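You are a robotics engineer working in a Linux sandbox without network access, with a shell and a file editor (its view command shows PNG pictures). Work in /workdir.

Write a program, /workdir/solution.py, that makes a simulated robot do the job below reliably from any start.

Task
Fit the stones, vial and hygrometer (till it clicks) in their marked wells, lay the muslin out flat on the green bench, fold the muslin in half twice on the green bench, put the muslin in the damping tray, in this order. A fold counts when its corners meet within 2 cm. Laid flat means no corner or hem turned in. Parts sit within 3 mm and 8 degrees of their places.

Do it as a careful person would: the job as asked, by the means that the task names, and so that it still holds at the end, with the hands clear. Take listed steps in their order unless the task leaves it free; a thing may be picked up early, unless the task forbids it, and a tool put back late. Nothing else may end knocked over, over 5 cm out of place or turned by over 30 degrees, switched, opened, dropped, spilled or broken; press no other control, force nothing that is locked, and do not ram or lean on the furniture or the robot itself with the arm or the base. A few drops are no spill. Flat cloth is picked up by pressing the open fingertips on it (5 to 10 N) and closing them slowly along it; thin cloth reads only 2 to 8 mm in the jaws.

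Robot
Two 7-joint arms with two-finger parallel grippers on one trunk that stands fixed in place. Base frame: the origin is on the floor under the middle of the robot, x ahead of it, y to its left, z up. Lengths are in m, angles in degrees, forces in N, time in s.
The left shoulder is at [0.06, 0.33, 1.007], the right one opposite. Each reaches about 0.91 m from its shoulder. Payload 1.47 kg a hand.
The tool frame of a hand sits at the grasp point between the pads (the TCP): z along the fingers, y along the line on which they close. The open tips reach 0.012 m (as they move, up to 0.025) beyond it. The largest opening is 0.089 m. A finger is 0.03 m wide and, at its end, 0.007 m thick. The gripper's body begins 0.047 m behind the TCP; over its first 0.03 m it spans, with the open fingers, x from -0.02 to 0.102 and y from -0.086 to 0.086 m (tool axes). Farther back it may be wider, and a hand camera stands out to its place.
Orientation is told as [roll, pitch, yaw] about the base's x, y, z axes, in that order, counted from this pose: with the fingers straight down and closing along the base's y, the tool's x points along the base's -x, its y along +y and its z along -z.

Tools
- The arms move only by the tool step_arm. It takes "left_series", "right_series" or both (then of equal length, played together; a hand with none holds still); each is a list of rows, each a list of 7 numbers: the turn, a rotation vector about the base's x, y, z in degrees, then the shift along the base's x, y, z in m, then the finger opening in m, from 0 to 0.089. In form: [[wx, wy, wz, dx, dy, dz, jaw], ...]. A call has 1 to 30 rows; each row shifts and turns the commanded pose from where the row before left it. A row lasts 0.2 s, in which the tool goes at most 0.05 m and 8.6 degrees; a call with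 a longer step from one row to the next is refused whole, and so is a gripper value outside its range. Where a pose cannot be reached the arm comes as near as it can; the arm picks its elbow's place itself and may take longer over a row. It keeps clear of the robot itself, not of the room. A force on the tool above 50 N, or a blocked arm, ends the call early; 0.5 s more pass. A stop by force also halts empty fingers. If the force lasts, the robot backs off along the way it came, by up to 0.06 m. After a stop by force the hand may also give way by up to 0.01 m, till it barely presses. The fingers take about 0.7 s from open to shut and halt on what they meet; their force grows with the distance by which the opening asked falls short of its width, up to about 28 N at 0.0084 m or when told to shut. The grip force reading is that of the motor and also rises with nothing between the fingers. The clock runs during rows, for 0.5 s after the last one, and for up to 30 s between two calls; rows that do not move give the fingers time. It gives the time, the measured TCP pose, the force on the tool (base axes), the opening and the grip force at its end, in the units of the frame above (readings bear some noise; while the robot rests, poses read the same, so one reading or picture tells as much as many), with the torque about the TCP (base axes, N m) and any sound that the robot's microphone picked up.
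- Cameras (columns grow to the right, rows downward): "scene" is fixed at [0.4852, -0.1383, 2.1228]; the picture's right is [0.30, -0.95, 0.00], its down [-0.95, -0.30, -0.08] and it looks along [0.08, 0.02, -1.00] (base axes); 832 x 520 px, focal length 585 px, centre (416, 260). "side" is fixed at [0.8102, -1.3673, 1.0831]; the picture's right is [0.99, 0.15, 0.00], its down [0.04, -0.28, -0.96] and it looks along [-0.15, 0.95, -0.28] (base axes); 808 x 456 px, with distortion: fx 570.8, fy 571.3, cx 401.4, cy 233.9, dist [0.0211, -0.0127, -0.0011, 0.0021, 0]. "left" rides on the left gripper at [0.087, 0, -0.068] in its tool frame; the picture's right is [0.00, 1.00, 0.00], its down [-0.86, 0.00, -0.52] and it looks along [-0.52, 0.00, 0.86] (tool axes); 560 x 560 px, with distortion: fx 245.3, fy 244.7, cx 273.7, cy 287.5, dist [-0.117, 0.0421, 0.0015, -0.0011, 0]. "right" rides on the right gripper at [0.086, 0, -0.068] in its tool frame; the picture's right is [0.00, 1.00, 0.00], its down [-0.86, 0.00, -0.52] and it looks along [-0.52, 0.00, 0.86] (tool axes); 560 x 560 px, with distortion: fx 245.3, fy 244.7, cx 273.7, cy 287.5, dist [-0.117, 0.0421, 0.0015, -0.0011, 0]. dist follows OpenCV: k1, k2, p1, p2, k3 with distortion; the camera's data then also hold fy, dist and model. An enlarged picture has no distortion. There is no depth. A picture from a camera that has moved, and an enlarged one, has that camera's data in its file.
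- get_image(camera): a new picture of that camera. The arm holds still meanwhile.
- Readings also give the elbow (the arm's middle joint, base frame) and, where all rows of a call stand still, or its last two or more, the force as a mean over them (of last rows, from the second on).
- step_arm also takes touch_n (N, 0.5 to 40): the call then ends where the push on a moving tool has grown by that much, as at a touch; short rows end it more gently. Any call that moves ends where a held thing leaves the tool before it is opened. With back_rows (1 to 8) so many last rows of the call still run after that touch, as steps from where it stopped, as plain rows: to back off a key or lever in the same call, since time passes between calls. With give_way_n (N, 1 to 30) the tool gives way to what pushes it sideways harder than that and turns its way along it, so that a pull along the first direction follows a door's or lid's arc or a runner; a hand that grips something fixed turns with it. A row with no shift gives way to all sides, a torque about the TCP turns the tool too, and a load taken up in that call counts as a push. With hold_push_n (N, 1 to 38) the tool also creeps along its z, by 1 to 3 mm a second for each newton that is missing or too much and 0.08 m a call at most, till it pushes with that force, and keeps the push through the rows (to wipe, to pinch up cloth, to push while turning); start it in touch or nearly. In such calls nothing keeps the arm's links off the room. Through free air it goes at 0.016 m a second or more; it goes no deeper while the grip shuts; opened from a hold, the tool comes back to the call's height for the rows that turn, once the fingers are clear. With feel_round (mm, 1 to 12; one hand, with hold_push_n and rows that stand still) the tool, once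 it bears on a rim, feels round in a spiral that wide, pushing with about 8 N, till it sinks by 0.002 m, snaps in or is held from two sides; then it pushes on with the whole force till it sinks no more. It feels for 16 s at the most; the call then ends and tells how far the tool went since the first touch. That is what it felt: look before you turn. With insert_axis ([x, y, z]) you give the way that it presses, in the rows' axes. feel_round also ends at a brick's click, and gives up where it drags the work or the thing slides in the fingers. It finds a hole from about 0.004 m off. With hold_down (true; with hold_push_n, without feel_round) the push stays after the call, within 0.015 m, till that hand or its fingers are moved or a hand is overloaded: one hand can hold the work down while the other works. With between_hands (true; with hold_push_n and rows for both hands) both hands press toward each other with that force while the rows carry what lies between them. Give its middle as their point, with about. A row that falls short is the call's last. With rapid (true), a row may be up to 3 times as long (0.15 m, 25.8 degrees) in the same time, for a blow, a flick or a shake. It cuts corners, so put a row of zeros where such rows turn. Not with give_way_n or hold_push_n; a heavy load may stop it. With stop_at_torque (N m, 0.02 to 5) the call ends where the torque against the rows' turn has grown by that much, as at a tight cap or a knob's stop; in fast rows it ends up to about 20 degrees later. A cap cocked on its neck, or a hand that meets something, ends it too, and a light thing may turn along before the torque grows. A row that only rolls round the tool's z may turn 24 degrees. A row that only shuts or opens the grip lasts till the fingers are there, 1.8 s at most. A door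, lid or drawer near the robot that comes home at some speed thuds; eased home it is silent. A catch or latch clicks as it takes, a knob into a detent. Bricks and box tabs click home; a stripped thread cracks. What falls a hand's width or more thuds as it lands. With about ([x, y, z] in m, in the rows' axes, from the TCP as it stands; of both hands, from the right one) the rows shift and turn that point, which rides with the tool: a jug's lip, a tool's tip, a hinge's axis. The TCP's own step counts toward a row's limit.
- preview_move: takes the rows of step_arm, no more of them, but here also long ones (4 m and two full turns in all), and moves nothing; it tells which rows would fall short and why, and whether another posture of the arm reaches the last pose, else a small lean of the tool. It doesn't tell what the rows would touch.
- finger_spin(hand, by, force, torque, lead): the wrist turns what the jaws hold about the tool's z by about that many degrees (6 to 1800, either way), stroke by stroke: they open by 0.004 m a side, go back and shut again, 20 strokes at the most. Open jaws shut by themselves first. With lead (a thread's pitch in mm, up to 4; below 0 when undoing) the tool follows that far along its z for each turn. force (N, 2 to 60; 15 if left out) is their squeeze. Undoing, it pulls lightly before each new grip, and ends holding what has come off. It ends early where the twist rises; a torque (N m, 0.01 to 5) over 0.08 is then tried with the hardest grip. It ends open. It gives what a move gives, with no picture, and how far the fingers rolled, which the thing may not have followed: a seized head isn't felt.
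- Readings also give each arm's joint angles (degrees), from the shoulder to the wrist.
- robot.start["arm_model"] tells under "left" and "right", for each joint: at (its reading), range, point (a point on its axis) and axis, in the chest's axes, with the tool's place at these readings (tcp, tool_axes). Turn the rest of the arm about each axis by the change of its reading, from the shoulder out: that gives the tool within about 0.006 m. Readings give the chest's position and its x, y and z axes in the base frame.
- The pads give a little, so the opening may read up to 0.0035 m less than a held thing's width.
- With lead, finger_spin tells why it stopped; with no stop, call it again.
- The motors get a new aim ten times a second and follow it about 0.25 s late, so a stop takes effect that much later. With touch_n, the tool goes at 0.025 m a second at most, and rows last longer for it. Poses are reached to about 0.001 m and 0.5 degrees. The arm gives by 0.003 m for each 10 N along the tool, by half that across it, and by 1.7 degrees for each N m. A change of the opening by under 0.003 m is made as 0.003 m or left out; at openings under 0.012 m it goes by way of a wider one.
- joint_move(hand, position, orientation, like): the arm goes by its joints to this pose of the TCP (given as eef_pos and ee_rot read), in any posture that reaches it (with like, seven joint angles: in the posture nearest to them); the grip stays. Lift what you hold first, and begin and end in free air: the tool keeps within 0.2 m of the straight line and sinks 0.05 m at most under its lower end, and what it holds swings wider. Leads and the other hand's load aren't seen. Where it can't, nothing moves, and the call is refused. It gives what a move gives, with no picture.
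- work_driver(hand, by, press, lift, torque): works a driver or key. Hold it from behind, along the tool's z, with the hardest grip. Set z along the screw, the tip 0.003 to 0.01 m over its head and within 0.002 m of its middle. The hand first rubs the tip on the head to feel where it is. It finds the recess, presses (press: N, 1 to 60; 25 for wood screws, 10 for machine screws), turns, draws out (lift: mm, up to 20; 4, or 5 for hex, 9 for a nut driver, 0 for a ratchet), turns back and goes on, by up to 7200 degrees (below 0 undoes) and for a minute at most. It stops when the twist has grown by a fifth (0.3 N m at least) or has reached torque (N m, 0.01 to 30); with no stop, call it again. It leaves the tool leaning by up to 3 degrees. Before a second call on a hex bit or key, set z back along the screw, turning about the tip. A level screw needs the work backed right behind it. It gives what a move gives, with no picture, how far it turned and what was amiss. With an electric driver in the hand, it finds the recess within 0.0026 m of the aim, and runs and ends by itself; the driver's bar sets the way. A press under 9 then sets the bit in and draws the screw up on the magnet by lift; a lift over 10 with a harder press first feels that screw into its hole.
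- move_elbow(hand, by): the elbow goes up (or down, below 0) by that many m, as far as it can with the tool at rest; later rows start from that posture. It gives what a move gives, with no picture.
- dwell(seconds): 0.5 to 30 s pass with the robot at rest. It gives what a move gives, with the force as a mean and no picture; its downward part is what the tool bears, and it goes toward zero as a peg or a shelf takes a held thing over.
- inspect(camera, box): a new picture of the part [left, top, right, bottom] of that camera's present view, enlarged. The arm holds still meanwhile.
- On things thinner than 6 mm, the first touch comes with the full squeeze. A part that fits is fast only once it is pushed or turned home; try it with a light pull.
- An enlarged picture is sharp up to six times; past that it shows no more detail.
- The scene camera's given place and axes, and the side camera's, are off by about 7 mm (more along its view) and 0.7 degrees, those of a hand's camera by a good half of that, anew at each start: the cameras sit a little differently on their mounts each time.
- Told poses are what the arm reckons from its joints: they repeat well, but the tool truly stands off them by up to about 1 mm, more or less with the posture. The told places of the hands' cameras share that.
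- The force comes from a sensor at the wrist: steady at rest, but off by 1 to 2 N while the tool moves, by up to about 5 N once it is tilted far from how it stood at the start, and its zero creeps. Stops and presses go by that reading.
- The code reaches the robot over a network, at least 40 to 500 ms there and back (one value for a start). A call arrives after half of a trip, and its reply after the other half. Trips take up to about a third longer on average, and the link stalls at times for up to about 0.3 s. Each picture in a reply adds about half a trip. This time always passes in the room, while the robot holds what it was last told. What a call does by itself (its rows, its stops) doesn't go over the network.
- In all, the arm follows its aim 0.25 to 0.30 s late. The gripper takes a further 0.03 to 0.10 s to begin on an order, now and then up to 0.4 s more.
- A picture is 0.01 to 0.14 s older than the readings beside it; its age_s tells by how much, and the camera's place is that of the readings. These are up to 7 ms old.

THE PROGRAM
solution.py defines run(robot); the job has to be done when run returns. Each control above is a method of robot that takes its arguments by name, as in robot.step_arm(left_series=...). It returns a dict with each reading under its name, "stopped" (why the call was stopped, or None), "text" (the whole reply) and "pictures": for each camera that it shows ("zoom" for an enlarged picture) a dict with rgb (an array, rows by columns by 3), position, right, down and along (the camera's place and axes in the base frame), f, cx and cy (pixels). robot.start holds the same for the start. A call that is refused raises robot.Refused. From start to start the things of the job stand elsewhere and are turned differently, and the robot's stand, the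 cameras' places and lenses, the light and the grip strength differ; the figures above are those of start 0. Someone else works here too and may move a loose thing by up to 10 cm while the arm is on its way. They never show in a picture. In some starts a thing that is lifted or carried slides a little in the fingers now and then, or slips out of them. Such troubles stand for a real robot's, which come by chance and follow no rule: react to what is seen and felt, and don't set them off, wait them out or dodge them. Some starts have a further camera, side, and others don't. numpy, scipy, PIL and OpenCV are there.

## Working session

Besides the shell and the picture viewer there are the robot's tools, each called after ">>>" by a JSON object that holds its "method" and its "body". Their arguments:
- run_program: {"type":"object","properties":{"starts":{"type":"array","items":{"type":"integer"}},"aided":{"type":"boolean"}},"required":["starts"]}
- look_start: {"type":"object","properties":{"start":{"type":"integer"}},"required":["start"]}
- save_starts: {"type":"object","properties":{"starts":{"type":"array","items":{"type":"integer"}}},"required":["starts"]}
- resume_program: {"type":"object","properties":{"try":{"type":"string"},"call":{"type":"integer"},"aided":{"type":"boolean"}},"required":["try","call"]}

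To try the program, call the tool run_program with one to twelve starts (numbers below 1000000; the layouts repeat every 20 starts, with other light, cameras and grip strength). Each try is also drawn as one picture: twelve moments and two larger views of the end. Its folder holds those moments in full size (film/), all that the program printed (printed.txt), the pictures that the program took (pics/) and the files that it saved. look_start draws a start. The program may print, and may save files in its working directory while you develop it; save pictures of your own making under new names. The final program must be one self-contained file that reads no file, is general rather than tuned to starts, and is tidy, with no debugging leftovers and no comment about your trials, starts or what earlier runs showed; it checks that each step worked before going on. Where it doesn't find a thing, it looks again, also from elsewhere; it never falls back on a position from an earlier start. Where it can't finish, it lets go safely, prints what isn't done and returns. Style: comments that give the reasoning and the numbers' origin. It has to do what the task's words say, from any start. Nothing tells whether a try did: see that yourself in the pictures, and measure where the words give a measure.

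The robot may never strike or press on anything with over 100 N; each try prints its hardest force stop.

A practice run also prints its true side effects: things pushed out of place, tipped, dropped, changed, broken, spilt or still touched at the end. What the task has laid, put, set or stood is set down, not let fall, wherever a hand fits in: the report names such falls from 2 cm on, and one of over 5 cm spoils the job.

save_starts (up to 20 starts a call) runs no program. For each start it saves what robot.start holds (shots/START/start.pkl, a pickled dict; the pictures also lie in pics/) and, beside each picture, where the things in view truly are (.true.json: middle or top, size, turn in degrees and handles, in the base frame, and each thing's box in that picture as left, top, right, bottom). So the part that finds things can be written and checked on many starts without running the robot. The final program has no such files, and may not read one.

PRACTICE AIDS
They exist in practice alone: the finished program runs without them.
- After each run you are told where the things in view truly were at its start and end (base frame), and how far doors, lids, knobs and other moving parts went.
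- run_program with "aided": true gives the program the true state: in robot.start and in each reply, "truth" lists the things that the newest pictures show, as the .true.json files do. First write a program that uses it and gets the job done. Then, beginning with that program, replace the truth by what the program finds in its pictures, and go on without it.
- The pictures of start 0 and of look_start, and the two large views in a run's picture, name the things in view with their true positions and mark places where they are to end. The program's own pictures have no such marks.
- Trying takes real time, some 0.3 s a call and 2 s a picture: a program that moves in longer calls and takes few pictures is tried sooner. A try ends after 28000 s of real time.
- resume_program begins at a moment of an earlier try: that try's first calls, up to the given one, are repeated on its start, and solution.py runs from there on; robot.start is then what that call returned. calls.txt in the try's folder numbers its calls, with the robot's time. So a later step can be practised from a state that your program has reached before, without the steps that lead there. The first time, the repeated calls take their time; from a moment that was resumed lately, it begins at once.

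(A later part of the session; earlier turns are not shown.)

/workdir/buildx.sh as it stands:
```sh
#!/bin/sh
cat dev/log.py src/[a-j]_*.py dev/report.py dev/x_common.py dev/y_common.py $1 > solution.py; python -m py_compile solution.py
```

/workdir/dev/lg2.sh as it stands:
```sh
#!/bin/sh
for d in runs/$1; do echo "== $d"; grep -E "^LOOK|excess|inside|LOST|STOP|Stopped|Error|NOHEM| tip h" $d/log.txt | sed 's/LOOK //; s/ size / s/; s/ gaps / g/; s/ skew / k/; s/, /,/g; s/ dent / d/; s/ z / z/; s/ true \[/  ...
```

```bash
cd /workdir; dev/lg2.sh '046*' | cut -c1-2500
```

```text
== runs/046_start340
1  0.21 | 2 one 0.35 | 3 rough< 0.40 | 4 rough> 0.62 | 
5 rough< t371 a0.94 0.92 s[325,333,343,336] g[9,36,1,14] k[14,90,2,37] d14 z5 T[291,293,314,318,388,467]
6 wfr t389 a0.95 0.93 s[327,332,348,338] g[11,35,2,13] k[12,90,1,34] d14 z5 T[292,298,318,319,389,473]
7 wnl t406 a0.98 0.96 s[335,325,349,354] g[8,33,0,8] k[9,90,0,12] d12 z5 T[290,302,327,343,411,477]
8 wnr t423 a0.99 0.96 s[337,325,351,353] g[5,33,0,8] k[3,90,0,11] d11 z5 T[289,305,332,343,410,482]
9 wfr t440 a0.98 0.96 s[338,323,349,354] g[5,33,0,8] k[1,90,2,9] d10 z5 T[288,303,333,343,409,482]10 flip> 0.74 | 11 wnl wnr 0.74 | 
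12 hem< t547 a0.95 0.92 s[311,357,334,336] g[19,0,11,2] k[90,2,7,6] d4 z8 T[282,312,335,351,434,467]
13 wnr t564 a0.97 0.94 s[338,335,319,354] g[6,0,9,2] k[22,2,6,8] d4 z26 T[311,321,335,352,457,473]
14 wnr t581 a0.97 0.95 s[339,334,322,354] g[6,0,8,2] k[24,2,6,5] d3 z26 T[315,320,334,351,456,475]
15 wfl t600 a0.97 0.94 s[337,334,322,354] g[6,0,8,2] k[23,2,4,5] d3 z26 T[315,320,334,352,457,475]
16 hem> t640 a1.02 0.99 s[332,338,355,359] g[22,6,2,1] k[90,8,5,1] d2 z28 T[312,329,335,354,450,488]
17 wnr t658 a1.02 0.99 s[332,338,353,359] g[15,7,2,2] k[37,9,4,1] d2 z28 T[319,333,337,355,462,488]
18 wnr t676 a1.02 0.99 s[333,338,351,360] g[14,6,2,3] k[39,10,5,3] d2 z28 T[318,333,338,354,462,487]19 flip< 0.73 | 20 wfr wfl 0.73 | 
21 hem> t781 a1.00 0.98 s[335,335,343,353] g[4,11,1,7] k[1,35,2,1] d4 z3 T[316,328,329,351,454,482]
22 wfr t797 a1.00 0.98 s[333,337,343,354] g[4,10,1,7] k[1,37,0,0] d5 z3 T[315,329,330,351,454,482]
23 hem< t836 a1.00 0.98 s[335,330,348,356] g[1,11,1,5] k[2,37,2,4] d3 z8 T[315,332,334,348,452,487]
24 wfr t851 a1.00 0.98 s[338,329,350,354] g[3,11,0,6] k[5,34,2,4] d3 z8 T[314,333,335,348,453,487]25 flip> 0.75 | 26 wnl wnr 0.75 | 
27 hem< t960 a0.93 0.92 s[323,297,342,359] g[1,13,12,0] k[8,90,13,8] d30 z3 T[303,329,330,350,460,466]
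28 quart> t1002 a0.97 0.95 s[328,323,358,346] g[10,19,4,7] k[2,25,9,8] d6 z5 T[313,321,329,350,445,481]
29 wfr t1020 a0.99 0.97 s[325,330,357,351] g[9,1,3,7] k[0,4,3,8] d5 z17 T[319,333,338,351,464,484]  ^h-2 b1.17 1.38 z1 in-7;  ^h-1 b1.34 1.27 z1 in-10;  ^h13 b1.97 2.01 z16 in-8;  ^h-3 b1.04 1.09 z1 in13;
30 Pnl Pnr Pfr Pfl t1104 a1.00 0.98 s[330,334,356,346] g[2,0,3,3] k[4,3,1,1] d3 z16 T[324,335,340,355,471,486]
31 T t1120 a1.01 0.98 s[332,334,356,349] g[2,0,2,2] k[4,9,1,3] d2 z12 T[328,335,344,355,477,487]  ^h9 b1.50 1.54 z12 in-21;
32 Pfr t1143 a1.01 0.99 s[330,333,354,354] g[1,0,2,2] k[3,9,2,1] d3 z12 T[331,335,348,355,479,489]
33 T t1160 a1.01 0.99 s[332,332,355,353] g[1,0,2,2] k[3,7,1,1] d3 z12 T[331,335,346,355,478,489]  ^h-0 b3.55 3.63 z7 in-34;
34 Pfr t1183 a1.00 0.98 s[332,331,354,356] g[1,17,3,2] k[4,31,2,3] d8 z7 T[326,332,335,355,464,489]
35 T t1200 a1.01 0.99 s[334,331,355,354] g[1,5,3,2] k[4,1,1,1] d3 z13 T[330,335,341,355,473,489]  ^h11 b1.79 1.86 z13 in-33;
36 Pfr t1220 a1.01 0.99 s[334,331,353,356] g[2,4,3,1] k[1,0,1,0] d4 z13 T[329,335,343,355,475,489]
37  t1222 a1.01 0.99 s[333,331,353,356] g[2,5,3,2] k[3,0,2,1] d4 z13 T[329,335,343,355,475,489]
38 fold1 t1268 a0.51 0.52 s[170,166,357,356] g[2,4,0,3] k[2,3,9,4] d2 z18 T[3,23,341,344,357,360]
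   excess [[5.0,4.0],[1.0,3.0]]
39 fold2 t1290 a0.49 0.48 s[169,166,355,328] g[0,12,7,1] k[1,4,9,4] d7 z18 T[3,22,338,339,353,355]
   STOP 1300.8 stopped in row 8 (right hand): the held thing left the tool; the commanded pose is now the measured one40  0.49 | 41  0.29 | 
   excess [[-4.0,39.0],[17.0,7.0]]42  0.29 | 43 one 0.54 | 
Stopped: the muslin would not lie flat. Not done: lay the muslin out flat; fold it twice; put it in the tray.
== runs/046_start341
1  0.16 | 2 one 0.30 | 3 rough> 0.44 | 4 rough> 0.44 | 5 rough< 0.37 | 6 rough> 0.48 | 7 rough< 0.47 | 8 rough< 0.47 | 9 rough> 0.48 | 10 one 0.38 | 11 rough> 0.41 | 12 rough> 0.47 | 13 rough> 0.45 | 14 rough> 0.41 | 15  0.39 | 16 one 0.34 | 17 rough> 0.38 | 18 rough< 0.50 | 19 rough> 0.58 | 
   STOP 840.4 stopped in row 10 (left hand): the held thing left the tool; the commanded pose is now the measured one
   LOST None [0.0,0.0065]20 rough< 0.18 | 21 one 0.25 | 22  0.25 | 23 rough< 0.46 | 
24 rough> t967 a0.88 0.85 s[337,313,294,359] g[16,22,21,9] k[13,7,53,2] d15 z16 T[263,281,320,336,404,439]
   NOHEM False True
25 hem< t1005 a0.96 0.94 s[337,331,322,355] g[8,10,7,4] k[30,0,1,1] d13 z4 T[313,314,339,345,445,483]
26 wnr t1020 a0.97 0.94 s[331,329,351,339] g[5,9,5,1] k[28,0,0,3] d7 z6 T[317,318,339,343,447,485]
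27 wfr t1034 a0.95 0.92 s[334,323,343,335] g[3,6,4,3] k[25,4,0,5] d9 z6 T[311,319,339,343,441,486]
28 wnr t1050 a0.99 0.95 s[332,328,354,349] g[7,4,3,3] k[30,3,2,4] d4 z7 T[322,325,340,344,451,489]
29 hem> t1090 a0.97 0.94 s[330,323,350,346] g[8,10,0,0] k[24,21,3,3] d4 z8 T[318,321,338,346,459,477]
30 wfr t1106 a0.97 0.93 s[328,326,343,348] g[8,1,0,2] k[22,5,2,3] d4 z8 T[321,322,341,345,458,482]
31 wnr t1123 a0.99 0.95 s[328,327,350,353] g[10,3,0,0] k[29,6,0,2] d4 z7 T[321,328,340,348,463,482]32 flip< 0.74 | 
Stopped: the muslin would not lie flat. Not done: lay the muslin out flat; fold it twice; put it in the tray.
== runs/046_start342
1  0.24 | 2 one 0.34 | 3 one 0.41 | 4 rough> 0.49 | 5 rough< 0.53 | 
6 rough> t407 a0.98 0.96 s[330,327,356,347] g[3,9,9,13] k[0,9,10,2] d5 z7 T[318,332,334,344,466,473]  ^h4 b1.46 1.39 z8 in1;  ^h-1 b1.23 1.23 z1 in-1;  ^h-0 b1.20 1.25 z1 in-1;  ^h-2 b1.17 1.15 z1 in-3;
7 Pnl Pnr Pfr Pfl t488 a0.99 0.96 s[334,330,351,347] g[0,3,3,6] k[5,4,0,2] d5 z8 T[326,335,347,351,480,482]
8 fold1 t530 a0.52 0.49 s[178,178,339,343] g[6,8,2,4] k[4,11,1,0] d2 z1 T[4,12,330,333,336,339]
   excess [[1.0,8.0],[1.0,12.0]]
9 fold2 t589 a0.27 0.26 s[170,179,184,179] g[2,7,8,3] k[1,23,19,0] d1 z4 T[11,11,13,13,18,24]
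   excess [[4.0,7.0],[14.0,2.0]]
10 tray t634 a0.25 0.26 s[161,179,170,177] g[3,6,10,0] k[6,11,24,25] d2 z12 T[6,10,10,14,15,19]
   inside -0.007
   excess [[-4.0,-6.0],[13.0,1.0]]
== runs/046_start343
1  0.16 | 2 one 0.28 | 3 one 0.30 | 4 rough> 0.43 | 5 rough> 0.44 | 6 rough< 0.46 | 7 rough> 0.55 | 8 rough< 0.60 | 9 rough< 0.53 | 10 rough> 0.65 | 11 quart< 0.64 | 
   STOP 697.5 stopped in row 1 (left hand): the held thing left the tool; the commanded pose is now the measured one12  0.63 | 13 hem> 0.75 | 
14 hem> t802 a0.80 0.77 s[269,343,294,331] g[10,26,2,24] k[39,37,4,90] d9 z3 T[176,214,294,305,331,353]
15  t833 a0.82 0.79 s[268,347,311,334] g[9,41,9,27] k[42,90,11,90] d29 z3 T[189,220,284,301,343,347]16 flip< 0.51 | 17 rough< 0.39 | 18 rough< 0.49 | 19 rough> 0.64 | 20 hem> 0.68 | 21 hem> 0.63 | 
22 hem< t1131 a0.94 0.91 s[329,320,341,344] g[19,12,30,0] k[26,15,90,7] d12 z3 T[289,292,307,310,383,460]
23 wfl t1151 a0.94 0.92 s[335,325,338,335] g[18,10,20,0] k[30,15,20,6] d5 z3 T[297,300,304,306,387,463]
24 wfl t1172 a0.95 0.92 s[334,326,336,343] g[19,8,27,0] k[29,15,90,7] d7 z3 T[296,300,301,306,384,462]
25 wnr t1191 a0.96 0.92 s[336,327,340,341] g[19,9,27,0] k[39,15,90,4] d7 z3 T[298,301,301,304,384,464]
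26 wfr t1209 a0.96 0.93 s[334,327,340,342] g[19,3,27,0] k[37,4,90,4] d7 z3 T[301,301,301,310,384,470]
   NOHEM True False27 flip> 0.74 | 28 wnl wnr 0.74 | 
29 hem< t1327 a0.93 0.9 s[312,335,330,349] g[14,22,4,10] k[8,51,4,28] d3 z21 T[251,306,316,331,414,435]
30 wfr t1344 a0.93 0.9 s[313,333,327,351] g[15,2,5,10] k[6,1,4,30] d4 z18 T[252,322,328,331,434,435]
31 wnr t1364 a0.92 0.89 s[309,327,329,347] g[11,1,5,10] k[7,2,1,34] d3 z18 T[251,321,327,328,426,441]
32 quart> t1410 a0.94 0.9 s[322,332,333,335] g[10,5,0,4] k[37,12,6,3] d6 z11 T[278,324,326,337,437,457]
Stopped: the muslin would not lie flat. Not done: lay the muslin out flat; fold it twice; put it in the tray.
== runs/046_start344

   STOP 205.2 stopped in row 8 (right hand): the held thing left the tool; the commanded pose is now the measured one
LOST hygrometer
   STOP 222.9 stopped in row 4 (right hand): the held thing left the tool; the commanded pose is now the measured one
LOST hygrometer
   STOP 239.1 stopped in row 2 (right hand): the held thing left the tool; the commanded pose is now the measured one
   STOP 255.1 stopped in row 2 (right hand): the held thing left the tool; the commanded pose is now the measured one
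   STOP 273.0 stopped in row 2 (right hand): the held thing left the tool; the commanded pose is now the measured one1  0.16 | 2 one 0.29 | 3 one 0.41 | 4  0.41 | 5 rough> 0.55 | 
6 rough< t542 a0.84 0.81 s[290,337,338,304] g[15,20,32,13] k[17,4,90,40] d16 z2 T[184,248,301,319,335,396]
   NOHEM False True
7 hem> t582 a0.91 0.89 s[350,289,354,323] g[13,15,24,24] k[13,33,20,45] d16 z5 T[182,275,316,321,371,390]8 flip< 0.67 | 9 wfr wfl 0.67 | 
10 hem> t687 a0.99 0.97 s[332,329,355,347] g[3,3,0,2] k[7,3,5,3] d4 z8 T[328,333,338,351,474,481]  ^h0 b1.42 1.38 z1 in-12;  ^h-1 b1.28 1.20 z1 in-3;  ^h-2 b1.28 1.32 z2 in7;  ^h0 b1.18 1.18 z3 in-2;
11 Pnr Pfr Pfl Pnl t770 a1.00 0.98 s[328,335,348,355] g[0,2,0,2] k[4,7,1,4] d4 z3 T[336,337,348,353,482,489]
12 fold1 t811 a0.52 0.49 s[169,168,354,359] g[1,1,3,0] k[0,1,1,1] d2 z5 T[3,5,351,353,354,356]
   excess [[4.0,1.0],[3.0,6.0]]
   STOP 822.6 stopped in row 1 (right hand): the held thing left the tool; the commanded pose is now the measured one
13 fold2 t833 a0.52 0.49 s[169,169,353,359] g[1,1,3,0] k[3,0,0,3] d1 z5 T[3,5,351,352,354,355]14  0.48 | 
   STOP 870.5 stopped in row 9 (right hand): the held thing left the tool; the commanded pose is now the measured one15  0.29 | 
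   excess [[10.0,13.0],[5.0,27.0]]16  0.29 | 17 one 0.47 | 18 rough> 0.56 | 
19 hem< t1027 a0.96 0.94 s[339,321,356,328] g[3,4,7,0] k[6,8,19,0] d11 z6 T[312,330,333,352,451,486]
20 wfl t1043 a0.96 0.93 s[341,317,357,329] g[4,5,3,0] k[8,10,6,2] d10 z6 T[312,332,333,352,453,486]  ^h-3 b1.30 1.31 z1 in-5;  ^h0 b1.34 1.35 z3 in-1;  ^h1 b0.96 0.93 z2 in1;  ^h1 b1.39 1.50 z4 in-20;
21 Pnl Pnr Pfr Pfl t1128 a0.99 0.96 s[328,329,354,349] g[0,0,1,0] k[2,12,4,0] d3 z4 T[332,334,347,352,473,492]
22 fold1 t1168 a0.52 0.49 s[169,168,354,362] g[0,3,2,0] k[3,5,0,2] d3 z5 T[8,15,341,348,355,362]
   excess [[4.0,1.0],[2.0,9.0]]
23 fold2 t1214 a0.46 0.44 s[169,169,311,325] g[4,0,0,4] k[2,1,2,0] d3 z5 T[5,17,292,295,308,311]24  0.27 | 
   excess [[17.0,7.0],[1.0,6.0]]25  0.27 | 26 one 0.31 | 27 one 0.25 | 28 one 0.40 | 29 rough> 0.44 | 30 rough> 0.41 | 31 rough< 0.48 | 32 rough> 0.46 | 33 one 0.35 | 34 rough> 0.58 | 
35 hem< t1633 a0.96 0.93 s[329,336,325,355] g[3,15,4,13] k[5,28,6,40] d7 z9 T[308,314,329,338,427,483]
36 wfr t1649 a0.98 0.96 s[332,330,359,335] g[4,2,1,14] k[8,9,5,38] d4 z7 T[313,328,334,338,447,481]
37 wnl t1668 a0.99 0.96 s[333,330,357,339] g[4,2,2,14] k[7,8,5,36] d4 z7 T[314,329,335,336,447,482]
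38 hem> t1709 a0.98 0.95 s[332,331,344,350] g[5,1,2,13] k[6,9,14,40] d3 z7 T[310,327,329,349,442,487]
39 wnl t1727 a1.00 0.96 s[334,331,350,351] g[4,1,2,13] k[5,7,13,40] d2 z7 T[313,329,333,349,449,487]40 flip< 0.75 | 41 wfl wfr 0.75 | 
Stopped: the muslin would not lie flat. Not done: lay the muslin out flat; fold it twice; put it in the tray.
== runs/046_start345
1  0.20 | 2 one 0.41 | 3 rough< 0.42 | 4 rough> 0.73 | 
5 quart< t419 a0.99 0.97 s[329,334,342,361] g[0,7,7,5] k[7,11,1,1] d5 z3 T[327,333,337,352,474,480]  ^h-0 b1.14 1.32 z1 in-18;  ^h1 b1.23 1.20 z2 in0;  ^h0 b1.35 1.29 z3 in8;  ^h-1 b1.23 1.23 z2 in6;
6 Pnr Pfr Pfl Pnl t507 a1.00 0.97 s[329,335,349,354] g[0,1,0,4] k[5,3,4,7] d3 z3 T[328,333,351,356,481,487]
7 fold1 t547 a0.52 0.49 s[178,179,337,345] g[0,2,9,6] k[3,6,14,7] d2 z4 T[7,10,330,337,337,344]
   excess [[1.0,6.0],[2.0,14.0]]
8 fold2 t597 a0.46 0.45 s[178,180,317,292] g[11,0,4,14] k[1,7,31,8] d7 z4 T[1,25,265,266,288,289]9  0.28 | 
   excess [[3.0,4.0],[24.0,14.0]]10  0.28 | 11  0.28 | 12 one 0.21 | 13 one 0.22 | 14 one 0.35 | 15 rough> 0.58 | 16 hem< 0.70 | 
17 hem< t908 a0.99 0.96 s[333,336,355,345] g[21,10,17,2] k[24,10,42,3] d11 z14 T[310,317,317,335,430,473]
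18 wnr t926 a0.97 0.93 s[313,340,344,356] g[10,12,19,5] k[2,9,43,5] d8 z15 T[296,318,326,329,424,472]
19 wfl t944 a0.97 0.93 s[316,337,346,352] g[11,12,16,6] k[4,12,40,3] d9 z15 T[296,317,325,331,426,471]
20 wfl t964 a0.97 0.93 s[316,338,347,351] g[11,12,15,6] k[0,10,41,3] d8 z15 T[296,316,325,331,425,471]
21 wfr t980 a0.96 0.93 s[317,337,349,346] g[12,6,15,6] k[1,3,40,6] d9 z15 T[299,316,327,331,425,474]
22 wnr t998 a0.99 0.95 s[325,335,355,347] g[9,5,14,5] k[4,1,40,4] d5 z16 T[311,318,328,339,438,478]23 flip> 0.66 | 24 wnr wnl 0.66 | 
25 hem< t1110 a0.96 0.92 s[342,307,358,344] g[10,6,7,18] k[7,6,5,19] d11 z3 T[285,313,326,334,403,481]
26 wnl t1129 a0.98 0.95 s[337,318,353,353] g[5,7,6,26] k[6,3,2,13] d10 z4 T[290,312,327,346,414,484]
27 hem> t1170 a0.97 0.94 s[340,307,351,354] g[9,8,1,23] k[7,14,9,90] d15 z3 T[261,320,334,343,417,467]
28 wnl t1189 a0.98 0.95 s[336,314,357,351] g[8,8,0,21] k[9,16,1,13] d14 z2 T[288,322,331,343,423,482]
29 wnr t1208 a0.98 0.95 s[337,313,355,352] g[5,8,0,20] k[7,15,2,11] d15 z3 T[288,325,334,343,423,486]
30 wnl t1226 a0.98 0.95 s[339,313,353,354] g[6,8,0,19] k[7,14,1,11] d14 z4 T[286,324,335,345,423,486]
31 wfr t1244 a0.97 0.95 s[338,317,352,349] g[6,5,0,20] k[7,15,2,9] d16 z4 T[287,325,331,345,423,485]32 flip< 0.74 | 33 wfl wfr 0.74 | 
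34 hem> t1346 a1.01 0.98 s[332,340,359,348] g[5,4,13,3] k[10,7,39,6] d2 z9 T[319,329,338,342,455,483]
35 wfl t1363 a1.01 0.98 s[332,339,357,348] g[6,4,12,2] k[9,6,35,6] d3 z9 T[322,329,337,342,457,483]
36 hem< t1405 a1.00 0.98 s[338,328,341,359] g[3,5,13,0] k[3,9,34,26] d3 z12 T[314,334,341,347,466,479]
Stopped: the muslin would not lie flat. Not done: lay the muslin out flat; fold it twice; put it in the tray.
== runs/046_start346
1  0.19 | 2 one 0.22 | 3 rough> 0.47 | 4 rough< 0.62 | 
5 hem< t390 a0.93 0.91 s[333,325,329,337] g[0,5,24,0] k[6,36,57,7] d10 z4 T[293,308,327,331,417,472]
6 wfl t408 a0.94 0.91 s[336,323,331,335] g[0,8,10,0] k[7,35,13,7] d11 z4 T[296,324,330,343,441,474]
7 wfr t425 a0.96 0.93 s[331,330,362,322] g[0,15,8,0] k[17,4,16,5] d11 z4 T[298,323,330,352,438,483]
8 wfl t444 a0.96 0.93 s[332,329,361,322] g[0,16,8,0] k[13,4,16,8] d11 z4 T[299,322,330,352,438,483]9 flip> 0.70 | 10 wnl wnr 0.70 | 
11 hem< t552 a1.01 0.98 s[335,331,362,352] g[2,11,6,2] k[1,14,6,5] d6 z11 T[322,328,342,354,466,486]  ^h6 b1.35 1.37 z12 in-0;  ^h75 b0.25 1.18 z4 in-2;  ^h-1 b1.44 1.40 z1 in-6;  ^h-3 b1.13 1.27 z1 in10;
12 Pnl Pnr Pfr Pfl t638 a1.01 0.99 s[333,334,356,354] g[0,3,4,0] k[4,1,2,2] d2 z12 T[331,332,350,352,482,484]
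13 T t659 a1.00 0.97 s[332,331,356,354] g[19,4,3,0] k[36,2,3,6] d5 z11 T[318,327,337,352,465,479]  ^h-1 b1.31 1.32 z2 in-5;
14 Pnr t684 a1.02 1.0 s[335,333,358,353] g[1,3,4,0] k[1,2,4,6] d2 z11 T[330,333,352,353,480,488]
15 T t704 a1.01 0.99 s[333,339,356,355] g[0,2,4,28] k[0,1,3,53] d18 z2 T[316,333,336,353,459,487]  ^h-1 b2.91 3.04 z0 in-28;
16 Pnl t728 a0.91 0.94 s[301,304,353,351] g[2,3,4,10] k[0,1,4,29] d2 z1 T[314,316,342,354,466,472]
17 T t748 a0.88 0.91 s[288,291,353,356] g[3,3,3,12] k[1,2,3,23] d2 z1 T[303,308,339,354,456,466]  ^h-0 b0.95 0.96 z-32 in-6;
18 Pnl t773 a0.86 0.86 s[282,285,353,357] g[3,2,3,3] k[3,0,3,4] d1 z1 T[290,293,347,353,452,457]
19 hem> t813 a1.00 0.97 s[340,323,358,353] g[7,8,1,37] k[4,19,9,90] d27 z2 T[274,316,334,349,404,489]20 flip< 0.75 | 21 wfl wfr 0.74 | 
22 hem> t921 a1.00 0.97 s[332,330,353,351] g[5,8,0,4] k[0,20,2,0] d3 z3 T[328,328,347,347,475,481]
23 wfr t939 a0.99 0.97 s[333,331,350,353] g[6,9,0,4] k[2,20,3,3] d4 z3 T[328,330,342,348,475,478]
24 hem< t978 a0.98 0.95 s[319,336,339,362] g[4,11,14,8] k[1,6,5,1] d13 z1 T[288,316,338,356,455,464]  ^h0 b1.25 1.29 z1 in-11;  ^h-2 b1.57 1.57 z1 in7;  ^h-3 b1.42 1.34 z1 in-16;  ^h-4 b1.23 1.26 z1 in13;
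25 Pnr Pfr Pfl Pnl t1062 a0.99 0.96 s[319,339,349,356] g[2,4,10,1] k[6,7,16,0] d2 z2 T[301,330,342,354,464,475]
26 fold1 t1104 a0.51 0.49 s[167,169,357,360] g[5,7,1,2] k[12,10,1,7] d2 z2 T[2,8,349,351,356,358]
   excess [[1.0,4.0],[4.0,7.0]]
27 fold2 t1149 a0.26 0.26 s[169,174,180,183] g[2,4,8,2] k[2,5,10,4] d1 z2 T[5,8,10,12,12,17]
   excess [[3.0,3.0],[8.0,6.0]]
28 tray t1192 a0.24 0.26 s[160,169,168,181] g[6,4,2,9] k[12,5,3,10] d2 z18 T[5,5,6,6,8,11]
   inside -0.006
   excess [[-5.0,-8.0],[4.0,5.0]]
== runs/046_start347
1  0.16 | 2 one 0.40 | 3 one 0.29 | 4 rough> 0.35 | 5  0.35 | 6 rough> 0.58 | 
7 hem< t424 a0.88 0.86 s[302,349,367,295] g[20,0,27,20] k[9,12,2,90] d29 z5 T[240,265,322,327,350,477]8 flip> 0.66 | 9 wnr wnl 0.66 | 
10 hem< t531 a0.92 0.9 s[348,299,332,342] g[0,1,23,17] k[4,23,90,8] d15 z7 T[305,308,324,333,434,463]
11 wfl t548 a0.92 0.9 s[348,297,330,347] g[1,0,18,18] k[2,24,90,8] d15 z5 T[308,311,324,333,439,463]
12 wfl t567 a0.94 0.91 s[315,336,322,358] g[0,1,27,11] k[5,2,90,9] d12 z5 T[298,319,320,326,438,455]
13 wnl t585 a0.94 0.91 s[315,338,322,358] g[0,1,27,7] k[4,1,90,1] d12 z5 T[298,318,320,331,442,454]
   NOHEM True False14 flip> 0.77 | 15 wnl wnr 0.77 | 16  0.78 | 
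17 hem< t718 a0.97 0.94 s[333,333,346,336] g[1,6,4,1] k[5,4,1,4] d4 z2 T[328,334,335,341,473,473]  ^h-2 b1.30 1.28 z1 in-3;  ^h0 b1.27 1.18 z1 in-6;  ^h-1 b1.18 1.23 z1 in-9;  ^h-3 b1.19 1.29 z1 in-12;
18 Pnl Pnr Pfr Pfl t804 a1.00 0.97 s[336,331,351,349] g[2,0,0,1] k[3,1,12,4] d3 z1 T[333,334,352,354,483,489]
19 fold1 t851 a0.52 0.5 s[179,178,343,337] g[9,7,1,2] k[14,9,2,2] d2 z1 T[5,10,332,337,338,343]
   excess [[3.0,12.0],[2.0,6.0]]
20 fold2 t873 a0.49 0.49 s[178,175,345,315] g[4,11,8,1] k[22,6,1,1] d7 z1 T[4,8,331,335,337,341]21  0.49 | 22  0.48 | 23  0.47 | 24  0.29 | 
   excess [[15.0,-2.0],[13.0,32.0]]25  0.29 | 26  0.29 | 27 one 0.34 | 28 rough< 0.55 | 29 hem< 0.66 | 
30 rough> t1163 a0.81 0.79 s[296,296,297,343] g[15,0,18,6] k[23,10,28,2] d10 z10 T[248,268,312,323,373,433]
   NOHEM False True
   NOHEM False False
31 hem> t1206 a0.86 0.83 s[298,320,313,337] g[15,1,4,6] k[31,6,12,3] d6 z8 T[263,277,327,329,387,450]
   NOHEM True False32 flip< 0.66 | 33 wfl wfr 0.69 | 
34 hem> t1309 a0.97 0.94 s[316,337,345,359] g[30,12,0,9] k[90,15,1,8] d19 z7 T[270,314,332,346,415,473]35 flip< 0.74 | 36 wfl wfr 0.74 | 
37 hem> t1414 a1.00 0.96 s[329,334,349,360] g[6,9,1,3] k[5,15,7,1] d3 z13 T[329,330,339,350,471,483]  ^h-2 b1.13 1.18 z1 in-4;  ^h7 b1.52 1.36 z10 in-5;  ^h1 b1.24 1.32 z4 in8;  ^h-2 b1.21 1.30 z1 in9;
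38 Pnl Pnr Pfr Pfl t1500 a1.00 0.97 s[327,337,352,355] g[3,3,4,1] k[0,1,10,3] d3 z10 T[331,334,344,349,475,485]
39 T t1520 a1.00 0.97 s[324,341,355,350] g[20,3,2,4] k[14,2,5,1] d11 z10 T[319,332,335,349,455,488]  ^h10 b2.01 1.83 z15 in-12;
40 Pnr t1545 a1.01 0.99 s[329,337,355,354] g[5,0,2,0] k[6,5,7,0] d2 z15 T[328,335,347,352,476,487]
41 T t1564 a1.00 0.97 s[325,340,354,351] g[22,2,1,4] k[20,1,7,3] d8 z10 T[318,331,336,349,455,487]  ^h10 b2.18 1.85 z14 in-5;
42 Pnr t1588 a1.02 0.99 s[330,335,356,356] g[6,0,2,0] k[1,1,5,1] d2 z14 T[332,335,346,354,479,488]
43 T t1607 a1.00 0.97 s[327,340,355,349] g[23,4,1,3] k[18,0,3,1] d17 z4 T[315,333,336,350,455,487]  ^h4 b1.73 1.67 z6 in-16;
44 Pnr t1632 a1.01 0.98 s[330,336,354,354] g[14,0,2,0] k[3,3,5,1] d7 z6 T[329,335,339,352,472,486]
   STOP 1645.3 stopped in row 3 (right hand): the held thing left the tool; the commanded pose is now the measured one
Stopped: the muslin would not lie flat. Not done: lay the muslin out flat; fold it twice; put it in the tray.
== runs/046_start348
1  0.18 | 2 one 0.35 | 3 rough> 0.40 | 4 rough< 0.68 | 
5 hem> t369 a0.97 0.95 s[336,322,348,346] g[7,10,0,4] k[2,15,2,4] d6 z5 T[321,329,337,344,465,477]  ^h-1 b1.46 1.48 z1 in-17;  ^h1 b1.12 1.17 z2 in-4;  ^h-2 b1.21 1.16 z1 in3;  ^h2 b1.33 1.30 z6 in-1;
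6 Pnr Pfr Pfl Pnl t453 a1.00 0.97 s[329,334,350,350] g[2,1,0,0] k[2,2,3,6] d2 z6 T[329,332,352,353,475,491]
7 fold1 t491 a0.52 0.5 s[179,177,337,342] g[3,0,6,4] k[0,2,7,2] d3 z2 T[7,9,327,334,335,342]
   excess [[2.0,6.0],[1.0,11.0]]
8 fold2 t546 a0.27 0.26 s[172,172,179,183] g[2,2,4,1] k[2,0,8,2] d1 z6 T[2,8,8,13,17,17]
   excess [[6.0,2.0],[7.0,6.0]]
9 tray t588 a0.25 0.26 s[162,174,169,177] g[8,3,5,5] k[12,2,2,2] d2 z13 T[2,5,8,9,10,11]
   inside 0.005
   excess [[-4.0,-7.0],[9.0,1.0]]
== runs/046_start349
1  0.20 | 2 one 0.29 | 3 rough< 0.26 | 4 rough< 0.64 | 
5 hem> t531 a0.99 0.96 s[326,337,351,353] g[10,4,3,15] k[4,1,4,16] d4 z16 T[311,326,335,350,451,484]  ^h7 b1.38 1.31 z11 in-4;  ^h-1 b1.17 1.25 z1 in-8;  ^h3 b1.38 1.45 z4 in-33;
6 Pnl Pnr Pfr Pfl t598 a1.01 0.98 s[330,337,353,350] g[1,1,1,3] k[7,3,5,2] d3 z11 T[328,333,344,355,475,486]
7 T t618 a1.01 0.98 s[332,335,356,353] g[0,1,0,25] k[6,2,3,42] d16 z5 T[322,332,336,348,459,488]  ^h2 b1.54 1.41 z6 in3;
8 Pnl t642 a1.01 0.98 s[333,335,353,354] g[0,1,0,9] k[4,2,4,8] d2 z6 T[331,333,344,349,473,488]
9 fold1 t684 a0.52 0.49 s[168,171,358,359] g[0,3,2,3] k[2,5,7,2] d2 z7 T[9,9,343,348,351,356]
   excess [[3.0,5.0],[5.0,6.0]]
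10 fold2 t735 a0.27 0.26 s[170,172,181,183] g[2,2,4,1] k[0,4,4,4] d1 z10 T[8,11,11,14,15,18]
   excess [[4.0,4.0],[7.0,7.0]]
11 tray t779 a0.25 0.26 s[159,169,171,183] g[4,3,4,3] k[1,10,1,0] d1 z17 T[7,9,10,11,13,15]
   inside 0.02
   excess [[-6.0,-6.0],[4.0,6.0]]
== runs/046_start350
1  0.17 | 2 one 0.19 | 3  0.18 | 4 one 0.24 | 5 rough> 0.52 | 6 rough< 0.55 | 7 rough> 0.46 | 8 rough< 0.42 | 9 one 0.27 | 10 rough< 0.53 | 11 rough< 0.70 | 
12 hem> t538 a0.91 0.88 s[318,329,323,333] g[5,7,0,12] k[5,9,4,26] d13 z7 T[287,310,316,329,426,451]13 flip< 0.66 | 14 wfr wfl 0.65 | 
15 hem> t631 a0.99 0.96 s[330,330,353,347] g[6,9,0,4] k[16,16,5,2] d5 z13 T[324,327,337,345,467,476]  ^h2 b1.27 1.28 z6 in-2;  ^h-1 b1.44 1.39 z1 in9;  ^h3 b1.44 1.42 z9 in2;  ^h-2 b1.27 1.23 z1 in-6;
16 Pnr Pfr Pfl Pnl t708 a0.98 0.95 s[328,331,347,351] g[2,9,0,2] k[9,12,2,1] d2 z9 T[328,328,337,350,469,481]
17 fold1 t747 a0.51 0.49 s[167,167,355,361] g[1,6,3,0] k[1,8,3,10] d2 z11 T[6,10,342,345,352,355]
   excess [[2.0,2.0],[1.0,8.0]]
18 fold2 t808 a0.26 0.26 s[169,169,180,181] g[2,3,4,3] k[1,0,2,4] d2 z7 T[5,11,12,13,13,22]
   excess [[4.0,4.0],[3.0,5.0]]
19 tray t846 a0.25 0.26 s[161,168,168,183] g[6,3,4,4] k[12,0,1,7] d2 z16 T[5,7,10,10,10,17]
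   inside 0.004
   excess [[-4.0,-9.0],[3.0,7.0]]
== runs/046_start351
1  0.22 | 2 one 0.36 | 3 rough< 0.71 | 
4 quart> t295 a0.97 0.94 s[337,320,347,353] g[27,13,16,8] k[14,19,33,3] d17 z21 T[284,304,319,320,390,474]5 flip< 0.71 | 6 wfr wfl 0.38 | 7 one 0.25 | 8 rough< 0.45 | 9 rough> 0.68 | 
10 quart< t478 a0.94 0.92 s[321,335,327,341] g[1,10,5,4] k[1,13,3,2] d4 z2 T[297,307,317,333,424,462]  ^h-1 b1.22 1.30 z1 in-6;  ^h7 b2.56 2.42 z3 in-11;  ^h-3 b1.02 1.09 z1 in49;
11 Pnr Pfr Pfl Pnl t537 a0.92 0.89 s[331,321,330,330] g[0,12,5,3] k[2,18,1,1] d6 z4 T[283,298,308,331,427,436]
12 quart> t578 a0.92 0.89 s[331,326,324,336] g[19,7,13,6] k[5,9,19,10] d9 z2 T[291,294,294,298,364,463]13 flip< 0.65 | 14 wfr wfl 0.62 | 
15 hem> t670 a0.92 0.9 s[323,327,333,327] g[2,4,0,18] k[2,9,21,17] d4 z9 T[297,297,303,329,417,449]
   NOHEM True False16 flip< 0.68 | 17 wfr wfl 0.68 | 18  0.69 | 
19 hem> t788 a0.85 0.81 s[305,305,336,330] g[16,13,18,32] k[8,9,38,90] d23 z9 T[249,278,297,310,359,440]
   NOHEM True False
   NOHEM False True
   NOHEM False False
   NOHEM False False
20 hem> t825 a0.82 0.79 s[271,353,382,290] g[53,15,45,7] k[90,90,90,2] d33 z10 T[186,212,285,292,308,378]
   NOHEM False True
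21 hem< t863 a0.97 0.93 s[320,338,340,351] g[15,0,30,0] k[30,6,90,3] d9 z1 T[303,307,312,337,415,473]
22 wfl t879 a0.97 0.94 s[320,336,343,351] g[15,0,30,0] k[16,5,90,2] d10 z1 T[301,306,321,333,416,472]
23 wnr t895 a0.98 0.94 s[328,336,339,354] g[15,0,28,0] k[36,10,90,2] d6 z1 T[304,305,322,338,424,471]24 flip> 0.73 | 25 wnl wnr 0.74 | 
26 hem< t990 a1.00 0.96 s[329,335,344,362] g[0,7,7,13] k[5,5,6,20] d15 z7 T[308,327,339,349,449,486]
27 wnl t1005 a1.00 0.96 s[330,335,358,346] g[1,9,6,13] k[4,6,3,7] d12 z7 T[310,329,338,348,454,484]  ^h-2 b1.24 1.27 z1 in-6;  ^h4 b1.65 1.61 z7 in-50;
28 Pnr Pfr Pfl Pnl t1064 a0.99 0.97 s[325,335,350,353] g[0,4,4,14] k[4,0,0,32] d5 z7 T[317,324,342,347,458,483]
29 hem> t1101 a1.00 0.98 s[330,333,349,357] g[0,8,0,12] k[2,8,7,24] d2 z9 T[324,332,342,346,462,488]
30 wnl t1117 a0.99 0.96 s[325,328,356,355] g[2,9,0,10] k[2,8,3,22] d3 z9 T[324,332,341,343,464,483]
31 wfr t1131 a1.00 0.96 s[328,328,356,353] g[2,5,0,10] k[3,6,4,23] d3 z8 T[324,334,342,345,466,484]32 flip< 0.75 | 
Stopped: the muslin would not lie flat. Not done: lay the muslin out flat; fold it twice; put it in the tray.
```

```bash
cd /workdir; for r in 049 050 051 052; do echo $r; grep -h "^ARGS" runs/$r*/solution.py; grep -hE "DRAWN|STATE|widths|LOOK" runs/$r*/log.txt | cut -c1-200; done; sed -n '/^def take/,/^def state/p' runs/050*/solution.py; cat dev/vw.sh
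```

```text
049
LOOK 1  t298 a0.50 0.49 size [167, 165, 355, 351] gaps [0, 4, 3, 1] skew [2, 3, 5, 1] dent 3 z 9 true [9, 10, 343, 347, 352, 356]
   widths [0.0022] [[0.438, 0.09]] [181]
   widths [0.0033] [[0.516, 0.091]] [181]
STATE up           x [-23, -8, 0, -2] y [0, -29, -43, -60] z [41, 55, 50, 78] spread 74 hand [521, 91, 952] xmax 556
STATE hanging      x [-50, -39, -15, 0] y [-37, -13, 0, -8] z [3, 21, 18, 45] spread 71 hand [770, 154, 917] xmax 815
STATE station0     x [0, -12, 0, -10] y [-37, -13, 0, -2] z [1, 2, 1, 16] spread 39 hand [630, 154, 887] xmax 681
STATE station1     x [0, -10, 0, -22] y [-38, -13, 0, -1] z [1, 1, 1, 5] spread 43 hand [535, 154, 780] xmax 682
STATE station2     x [0, -10, 0, -23] y [-38, -13, 0, 0] z [1, 1, 1, 6] spread 45 hand [510, 154, 764] xmax 672
STATE station3     x [0, -10, -1, -27] y [-39, -14, -1, 0] z [1, 1, 1, 5] spread 48 hand [480, 154, 775] xmax 649
STATE station4     x [0, -11, -3, -31] y [-39, -15, -1, 0] z [1, 1, 1, 4] spread 50 hand [450, 154, 788] xmax 618
STATE opened       x [0, -11, -3, -31] y [-39, -15, -1, 0] z [1, 1, 1, 5] spread 50 hand [450, 154, 788] xmax 618
STATE let go       x [0, -11, -3, -30] y [-39, -15, -1, 0] z [1, 1, 1, 5] spread 49 hand [408, 165, 813] xmax 618
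050
ARGS = {}
LOOK 1  t298 a0.50 0.49 size [167, 165, 355, 352] gaps [0, 4, 3, 1] skew [2, 2, 6, 2] dent 2 z 9 true [9, 10, 343, 347, 352, 356]
   widths [0.0019] [[0.444, 0.09]] [181]
DRAWN placed     [5, 9, 5, 5] 0.0599 0.0019
DRAWN drawn      [26, 31, 25, 25] 0.0278 0.0019
DRAWN down       [26, 32, 25, 25] 0.0278 0.0019
DRAWN spread     [23, 28, 25, 24] 0.0425 0.0019
DRAWN shut       [34, 39, 26, 26] 0.0037 0.0019
DRAWN lifted     [40, 45, 34, 33] 0.0033 0.0019
STATE carried      x [-42, -19, -20, 0] y [0, -6, -7, -9] z [10, 5, 10, 19] spread 44
STATE carried      x [-14, 0, -7, -13] y [0, -8, -6, -9] z [1, 7, 5, 7] spread 17
LOOK 2  t355 a0.26 0.25 size [173, 168, 170, 185] gaps [13, 2, 6, 7] skew [38, 0, 17, 1] dent 2 z 7 true [7, 7, 11, 12, 13, 18]
STATE end          x [-15, 0, -7, -13] y [0, -8, -7, -10] z [1, 7, 5, 7] spread 18
051
ARGS = dict(phases=[(0.025, 0.026, 0, 0.01), (0.008, 0.013, 0, 0.01), (0.025, 0.013, 0.01, 0.01)])
LOOK 1  t298 a0.50 0.49 size [167, 165, 355, 352] gaps [0, 4, 3, 1] skew [2, 3, 6, 1] dent 3 z 9 true [9, 10, 343, 347, 352, 356]
   widths [0.0019] [[0.438, 0.089]] [181]
DRAWN placed     [4, 5, 4, 3] 0.0599 0.0019
DRAWN g26        [14, 15, 17, 17] 0.0255 0.0019
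DRAWN g13        [18, 20, 26, 26] 0.0129 0.0019
DRAWN g13        [30, 33, 37, 37] 0.0129 0.0019
DRAWN shut       [31, 33, 46, 47] 0.0033 0.0019
DRAWN lifted     [33, 36, 50, 50] 0.0033 0.0019
STATE carried      x [-42, -24, -18, 0] y [-4, -9, 0, -7] z [2, 4, 22, 34] spread 53
STATE carried      x [-7, 0, -24, -34] y [-9, -13, 0, -5] z [1, 9, 3, 7] spread 35
LOOK 2  t352 a0.25 0.25 size [171, 160, 164, 196] gaps [6, 0, 17, 4] skew [4, 7, 20, 1] dent 2 z 9 true [11, 12, 20, 28, 28, 35]
STATE end          x [-7, 0, -24, -34] y [-10, -13, 0, -5] z [1, 9, 4, 8] spread 35
052
ARGS = dict(lift=0.035, offset=0.021, phases=[(0.02, 0.05, 0, 0.01), (0.015, 0.032, 0, 0.01), (0.006, 0.013, 0, 0.01), (0.015, 0.013, 0, 0.01)])
LOOK 1  t296 a0.50 0.49 size [166, 165, 354, 351] gaps [0, 3, 4, 1] skew [2, 2, 5, 4] dent 2 z 9 true [9, 10, 343, 347, 352, 356]
   widths [0.0033] [[0.44, 0.09]] [181]
DRAWN placed     [3, 4, 3, 4] 0.0599 0.0033
DRAWN g50        [10, 12, 8, 8] 0.0488 0.0033
DRAWN g32        [16, 19, 7, 8] 0.0326 0.0033
DRAWN g13        [19, 22, 7, 8] 0.0133 0.0033
DRAWN g13        [23, 26, 9, 9] 0.0133 0.0033
DRAWN shut       [23, 26, 9, 9] 0.0 0.0033
DRAWN lifted     [23, 26, 9, 9] 0.0 0.0033
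STATE carried      x [-87, -73, -62, 0] y [0, -36, -29, -50] z [1, 1, 3, 2] spread 100
STATE end          x [-87, -73, -62, 0] y [0, -36, -29, -50] z [1, 1, 3, 2] spread 100
def take(place, handler, strip, lift=0.015, draw=0.035, offset=0.024, jaw=0.045, lean=20, spread=0.014, guide=0.028):
    arms = place.arms
    near, right, far, left = middles_of(strip); line = unit(far - near); across = left_of(line)
    first = Pinch('right', near + offset * line, across, jaw, draw=False, lean=lean * line)
    second = Pinch('left', far - 0.028 * line, across, 0.06, draw=False, lean=-15 * line)
    planned = first.middle.copy()
    assert handler.arrange([first]) and handler.arrange([second])
    first.yaw = second.yaw = 180 + heading(line)
    C0 = true_corners(place); order = np.lexsort((C0[:, 2], C0[:, 1] < strip.centre[1]))
    place.order = order[[3, 2, 0, 1]]
    def moved(tag):
        shot(place, 'left', tag, 0.055, at_height(second.middle, 0.75))
        C = true_corners(place); print('DRAWN', tag.ljust(10), mm(((C - C0)[:, :2] @ across * -np.sign((C0[:, :2] - strip.centre) @ across))[order]), arms.width('left'), arms.width('right'))
    assert handler.pinch([first], strip, (0.0005, OPEN), half=0.12, lift=lift)
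    second.middle += first.middle - planned
    assert handler.land([second], None, press=False); moved('placed')
    second.middle -= draw * line; second.jaw = guide
    arms.go({'right': arms.cmd['right'].but(xy=arms.cmd['right'].xy - draw * line), 'left': second.pose(0.01)}, step=0.007); moved('drawn')
    if spread:
        arms.touch_down('left', second.pose(-0.01).z, force=2.5); pose = arms.cmd['left']; moved('down')
        arms.play({'left': [pose] + [pose.but(jaw=j) for j in np.linspace(guide, guide + spread, 4)[1:]] + [pose.but(jaw=guide + spread)]}, hold_push_n=4); moved('spread')
        second.jaw = guide + spread
        arms.go({'left': second.pose(0.01)})
    pose = arms.cmd['left']
    arms.play({'left': [pose.but(jaw=j) for j in (*np.linspace(second.jaw, 0.014, 4)[1:], 0, 0)]}); moved('shut')
    handler.holding.append(second)
    arms.go({h: arms.cmd[h].but(z=0.79) for h in HANDS}); moved('lifted'); sheet_out('ridge', 6)
    return length(left - right) / 2

def state(place, tag):
#!/bin/sh
d=$(ls -d runs/* | tail -1); date; grep -av "^fingers\|^band" $d/log.txt | cut -c1-220; python -c "
from PIL import Image
a=Image.open('$d/ridge.png'); b=Image.open('$d/views.png')
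m=Image.new('RGB',(max(a.size[0],b.size[0]),a.size[1]+b.size[1])); m.paste(a,(0,0)); m.paste(b,(0,a.size[1])); m.save('v/m.png')"
```

```bash
cd /workdir; (cat dev/z9.py; echo "ARGS = dict(lift=0.015, offset=0.024, phases=[(0.035,0.028,0,0.01),(0.004,0.013,0,0.01),(0.012,0.013,0.005,0.01)])") > dev/zz.py; ./buildx.sh dev/zz.py
```

```text
(no output)
```

>>> {"method": "resume_program", "body": {"try": "047_start361", "call": 132, "aided": true}}

```text
start 361: the program ran to its end; ended at 351 s after 49 calls; force stops 0; side effects: none; picture: runs/053_start361/film.png
truly, at the start (base frame, m): damping tray middle [0.417, -0.452, 0.745], turned -1.0 degrees; clay stone middle [0.361, -0.561, 0.749], turned 179.0 degrees; clay stone middle [0.362, -0.493, 0.749], turned 179.0 degrees; clay stone middle [0.363, -0.425, 0.749], turned 179.0 degrees; water vial middle [0.472, -0.453, 0.774], turned 179.0 degrees; hygrometer middle [0.471, -0.553, 0.748], turned -1.0 degrees; muslin middle [0.603, 0.324, 0.752], its own corners [[0.617, 0.384, 0.731], [0.698, 0.327, 0.743], [0.575, 0.279, 0.753], [0.521, 0.374, 0.731]], 16% lying open; green bench top [0.58, -0.18, 0.73], turned -90.0 degrees; damper top [0.417, -0.495, 0.737], turned -1.0 degrees
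truly, at the end (base frame, m): damping tray middle [0.417, -0.452, 0.745], turned -1.0 degrees; clay stone middle [0.361, -0.561, 0.749], turned 179.0 degrees; clay stone middle [0.362, -0.493, 0.749], turned 179.0 degrees; clay stone middle [0.363, -0.425, 0.749], turned 179.0 degrees; water vial middle [0.472, -0.453, 0.774], turned 179.0 degrees; hygrometer middle [0.471, -0.553, 0.748], turned -1.0 degrees; muslin middle [0.511, 0.072, 0.738], its own corners [[0.642, 0.053, 0.731], [0.562, 0.174, 0.732], [0.555, 0.193, 0.731], [0.575, 0.023, 0.731]], 30% lying open; green bench top [0.58, -0.18, 0.73], turned -90.0 degrees; damper top [0.417, -0.495, 0.737], turned -1.0 degrees
```

```bash
cd /workdir; dev/vw.sh
```

```text
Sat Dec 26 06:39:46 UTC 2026
LOOK 1  t296 a0.50 0.49 size [166, 165, 354, 352] gaps [1, 4, 3, 0] skew [3, 3, 7, 4] dent 2 z 9 true [9, 10, 343, 347, 352, 356]
   shift right [2. 0.] 0.94
   widths [0.0037] [[0.443, 0.09]] [181]
DRAWN placed     [2, 3, 4, 4] 0.0599 0.0037
DRAWN g28        [18, 21, 20, 19] 0.0278 0.0037
DRAWN g13        [21, 24, 22, 22] 0.0133 0.0037
DRAWN g13        [28, 31, 28, 28] 0.0133 0.0037
DRAWN shut       [28, 31, 28, 28] 0.0107 0.0037
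DRAWN lifted     [30, 33, 29, 29] 0.0107 0.0037
STATE carried      x [-86, -109, 0, -53] y [0, -141, -147, -14] z [9, 1, 1, 24] spread 170
STATE carried      x [-81, -63, 0, -75] y [0, -169, -141, -19] z [1, 1, 1, 3] spread 170
LOOK 2  t350 a0.31 0.3 size [194, 275, 293, 189] gaps [8, 53, 6, 114] skew [90, 90, 90, 90] dent 38 z 2 true [20, 73, 145, 152, 165, 171]
STATE end          x [-87, -67, 0, -80] y [0, -170, -140, -19] z [1, 1, 1, 2] spread 171
```

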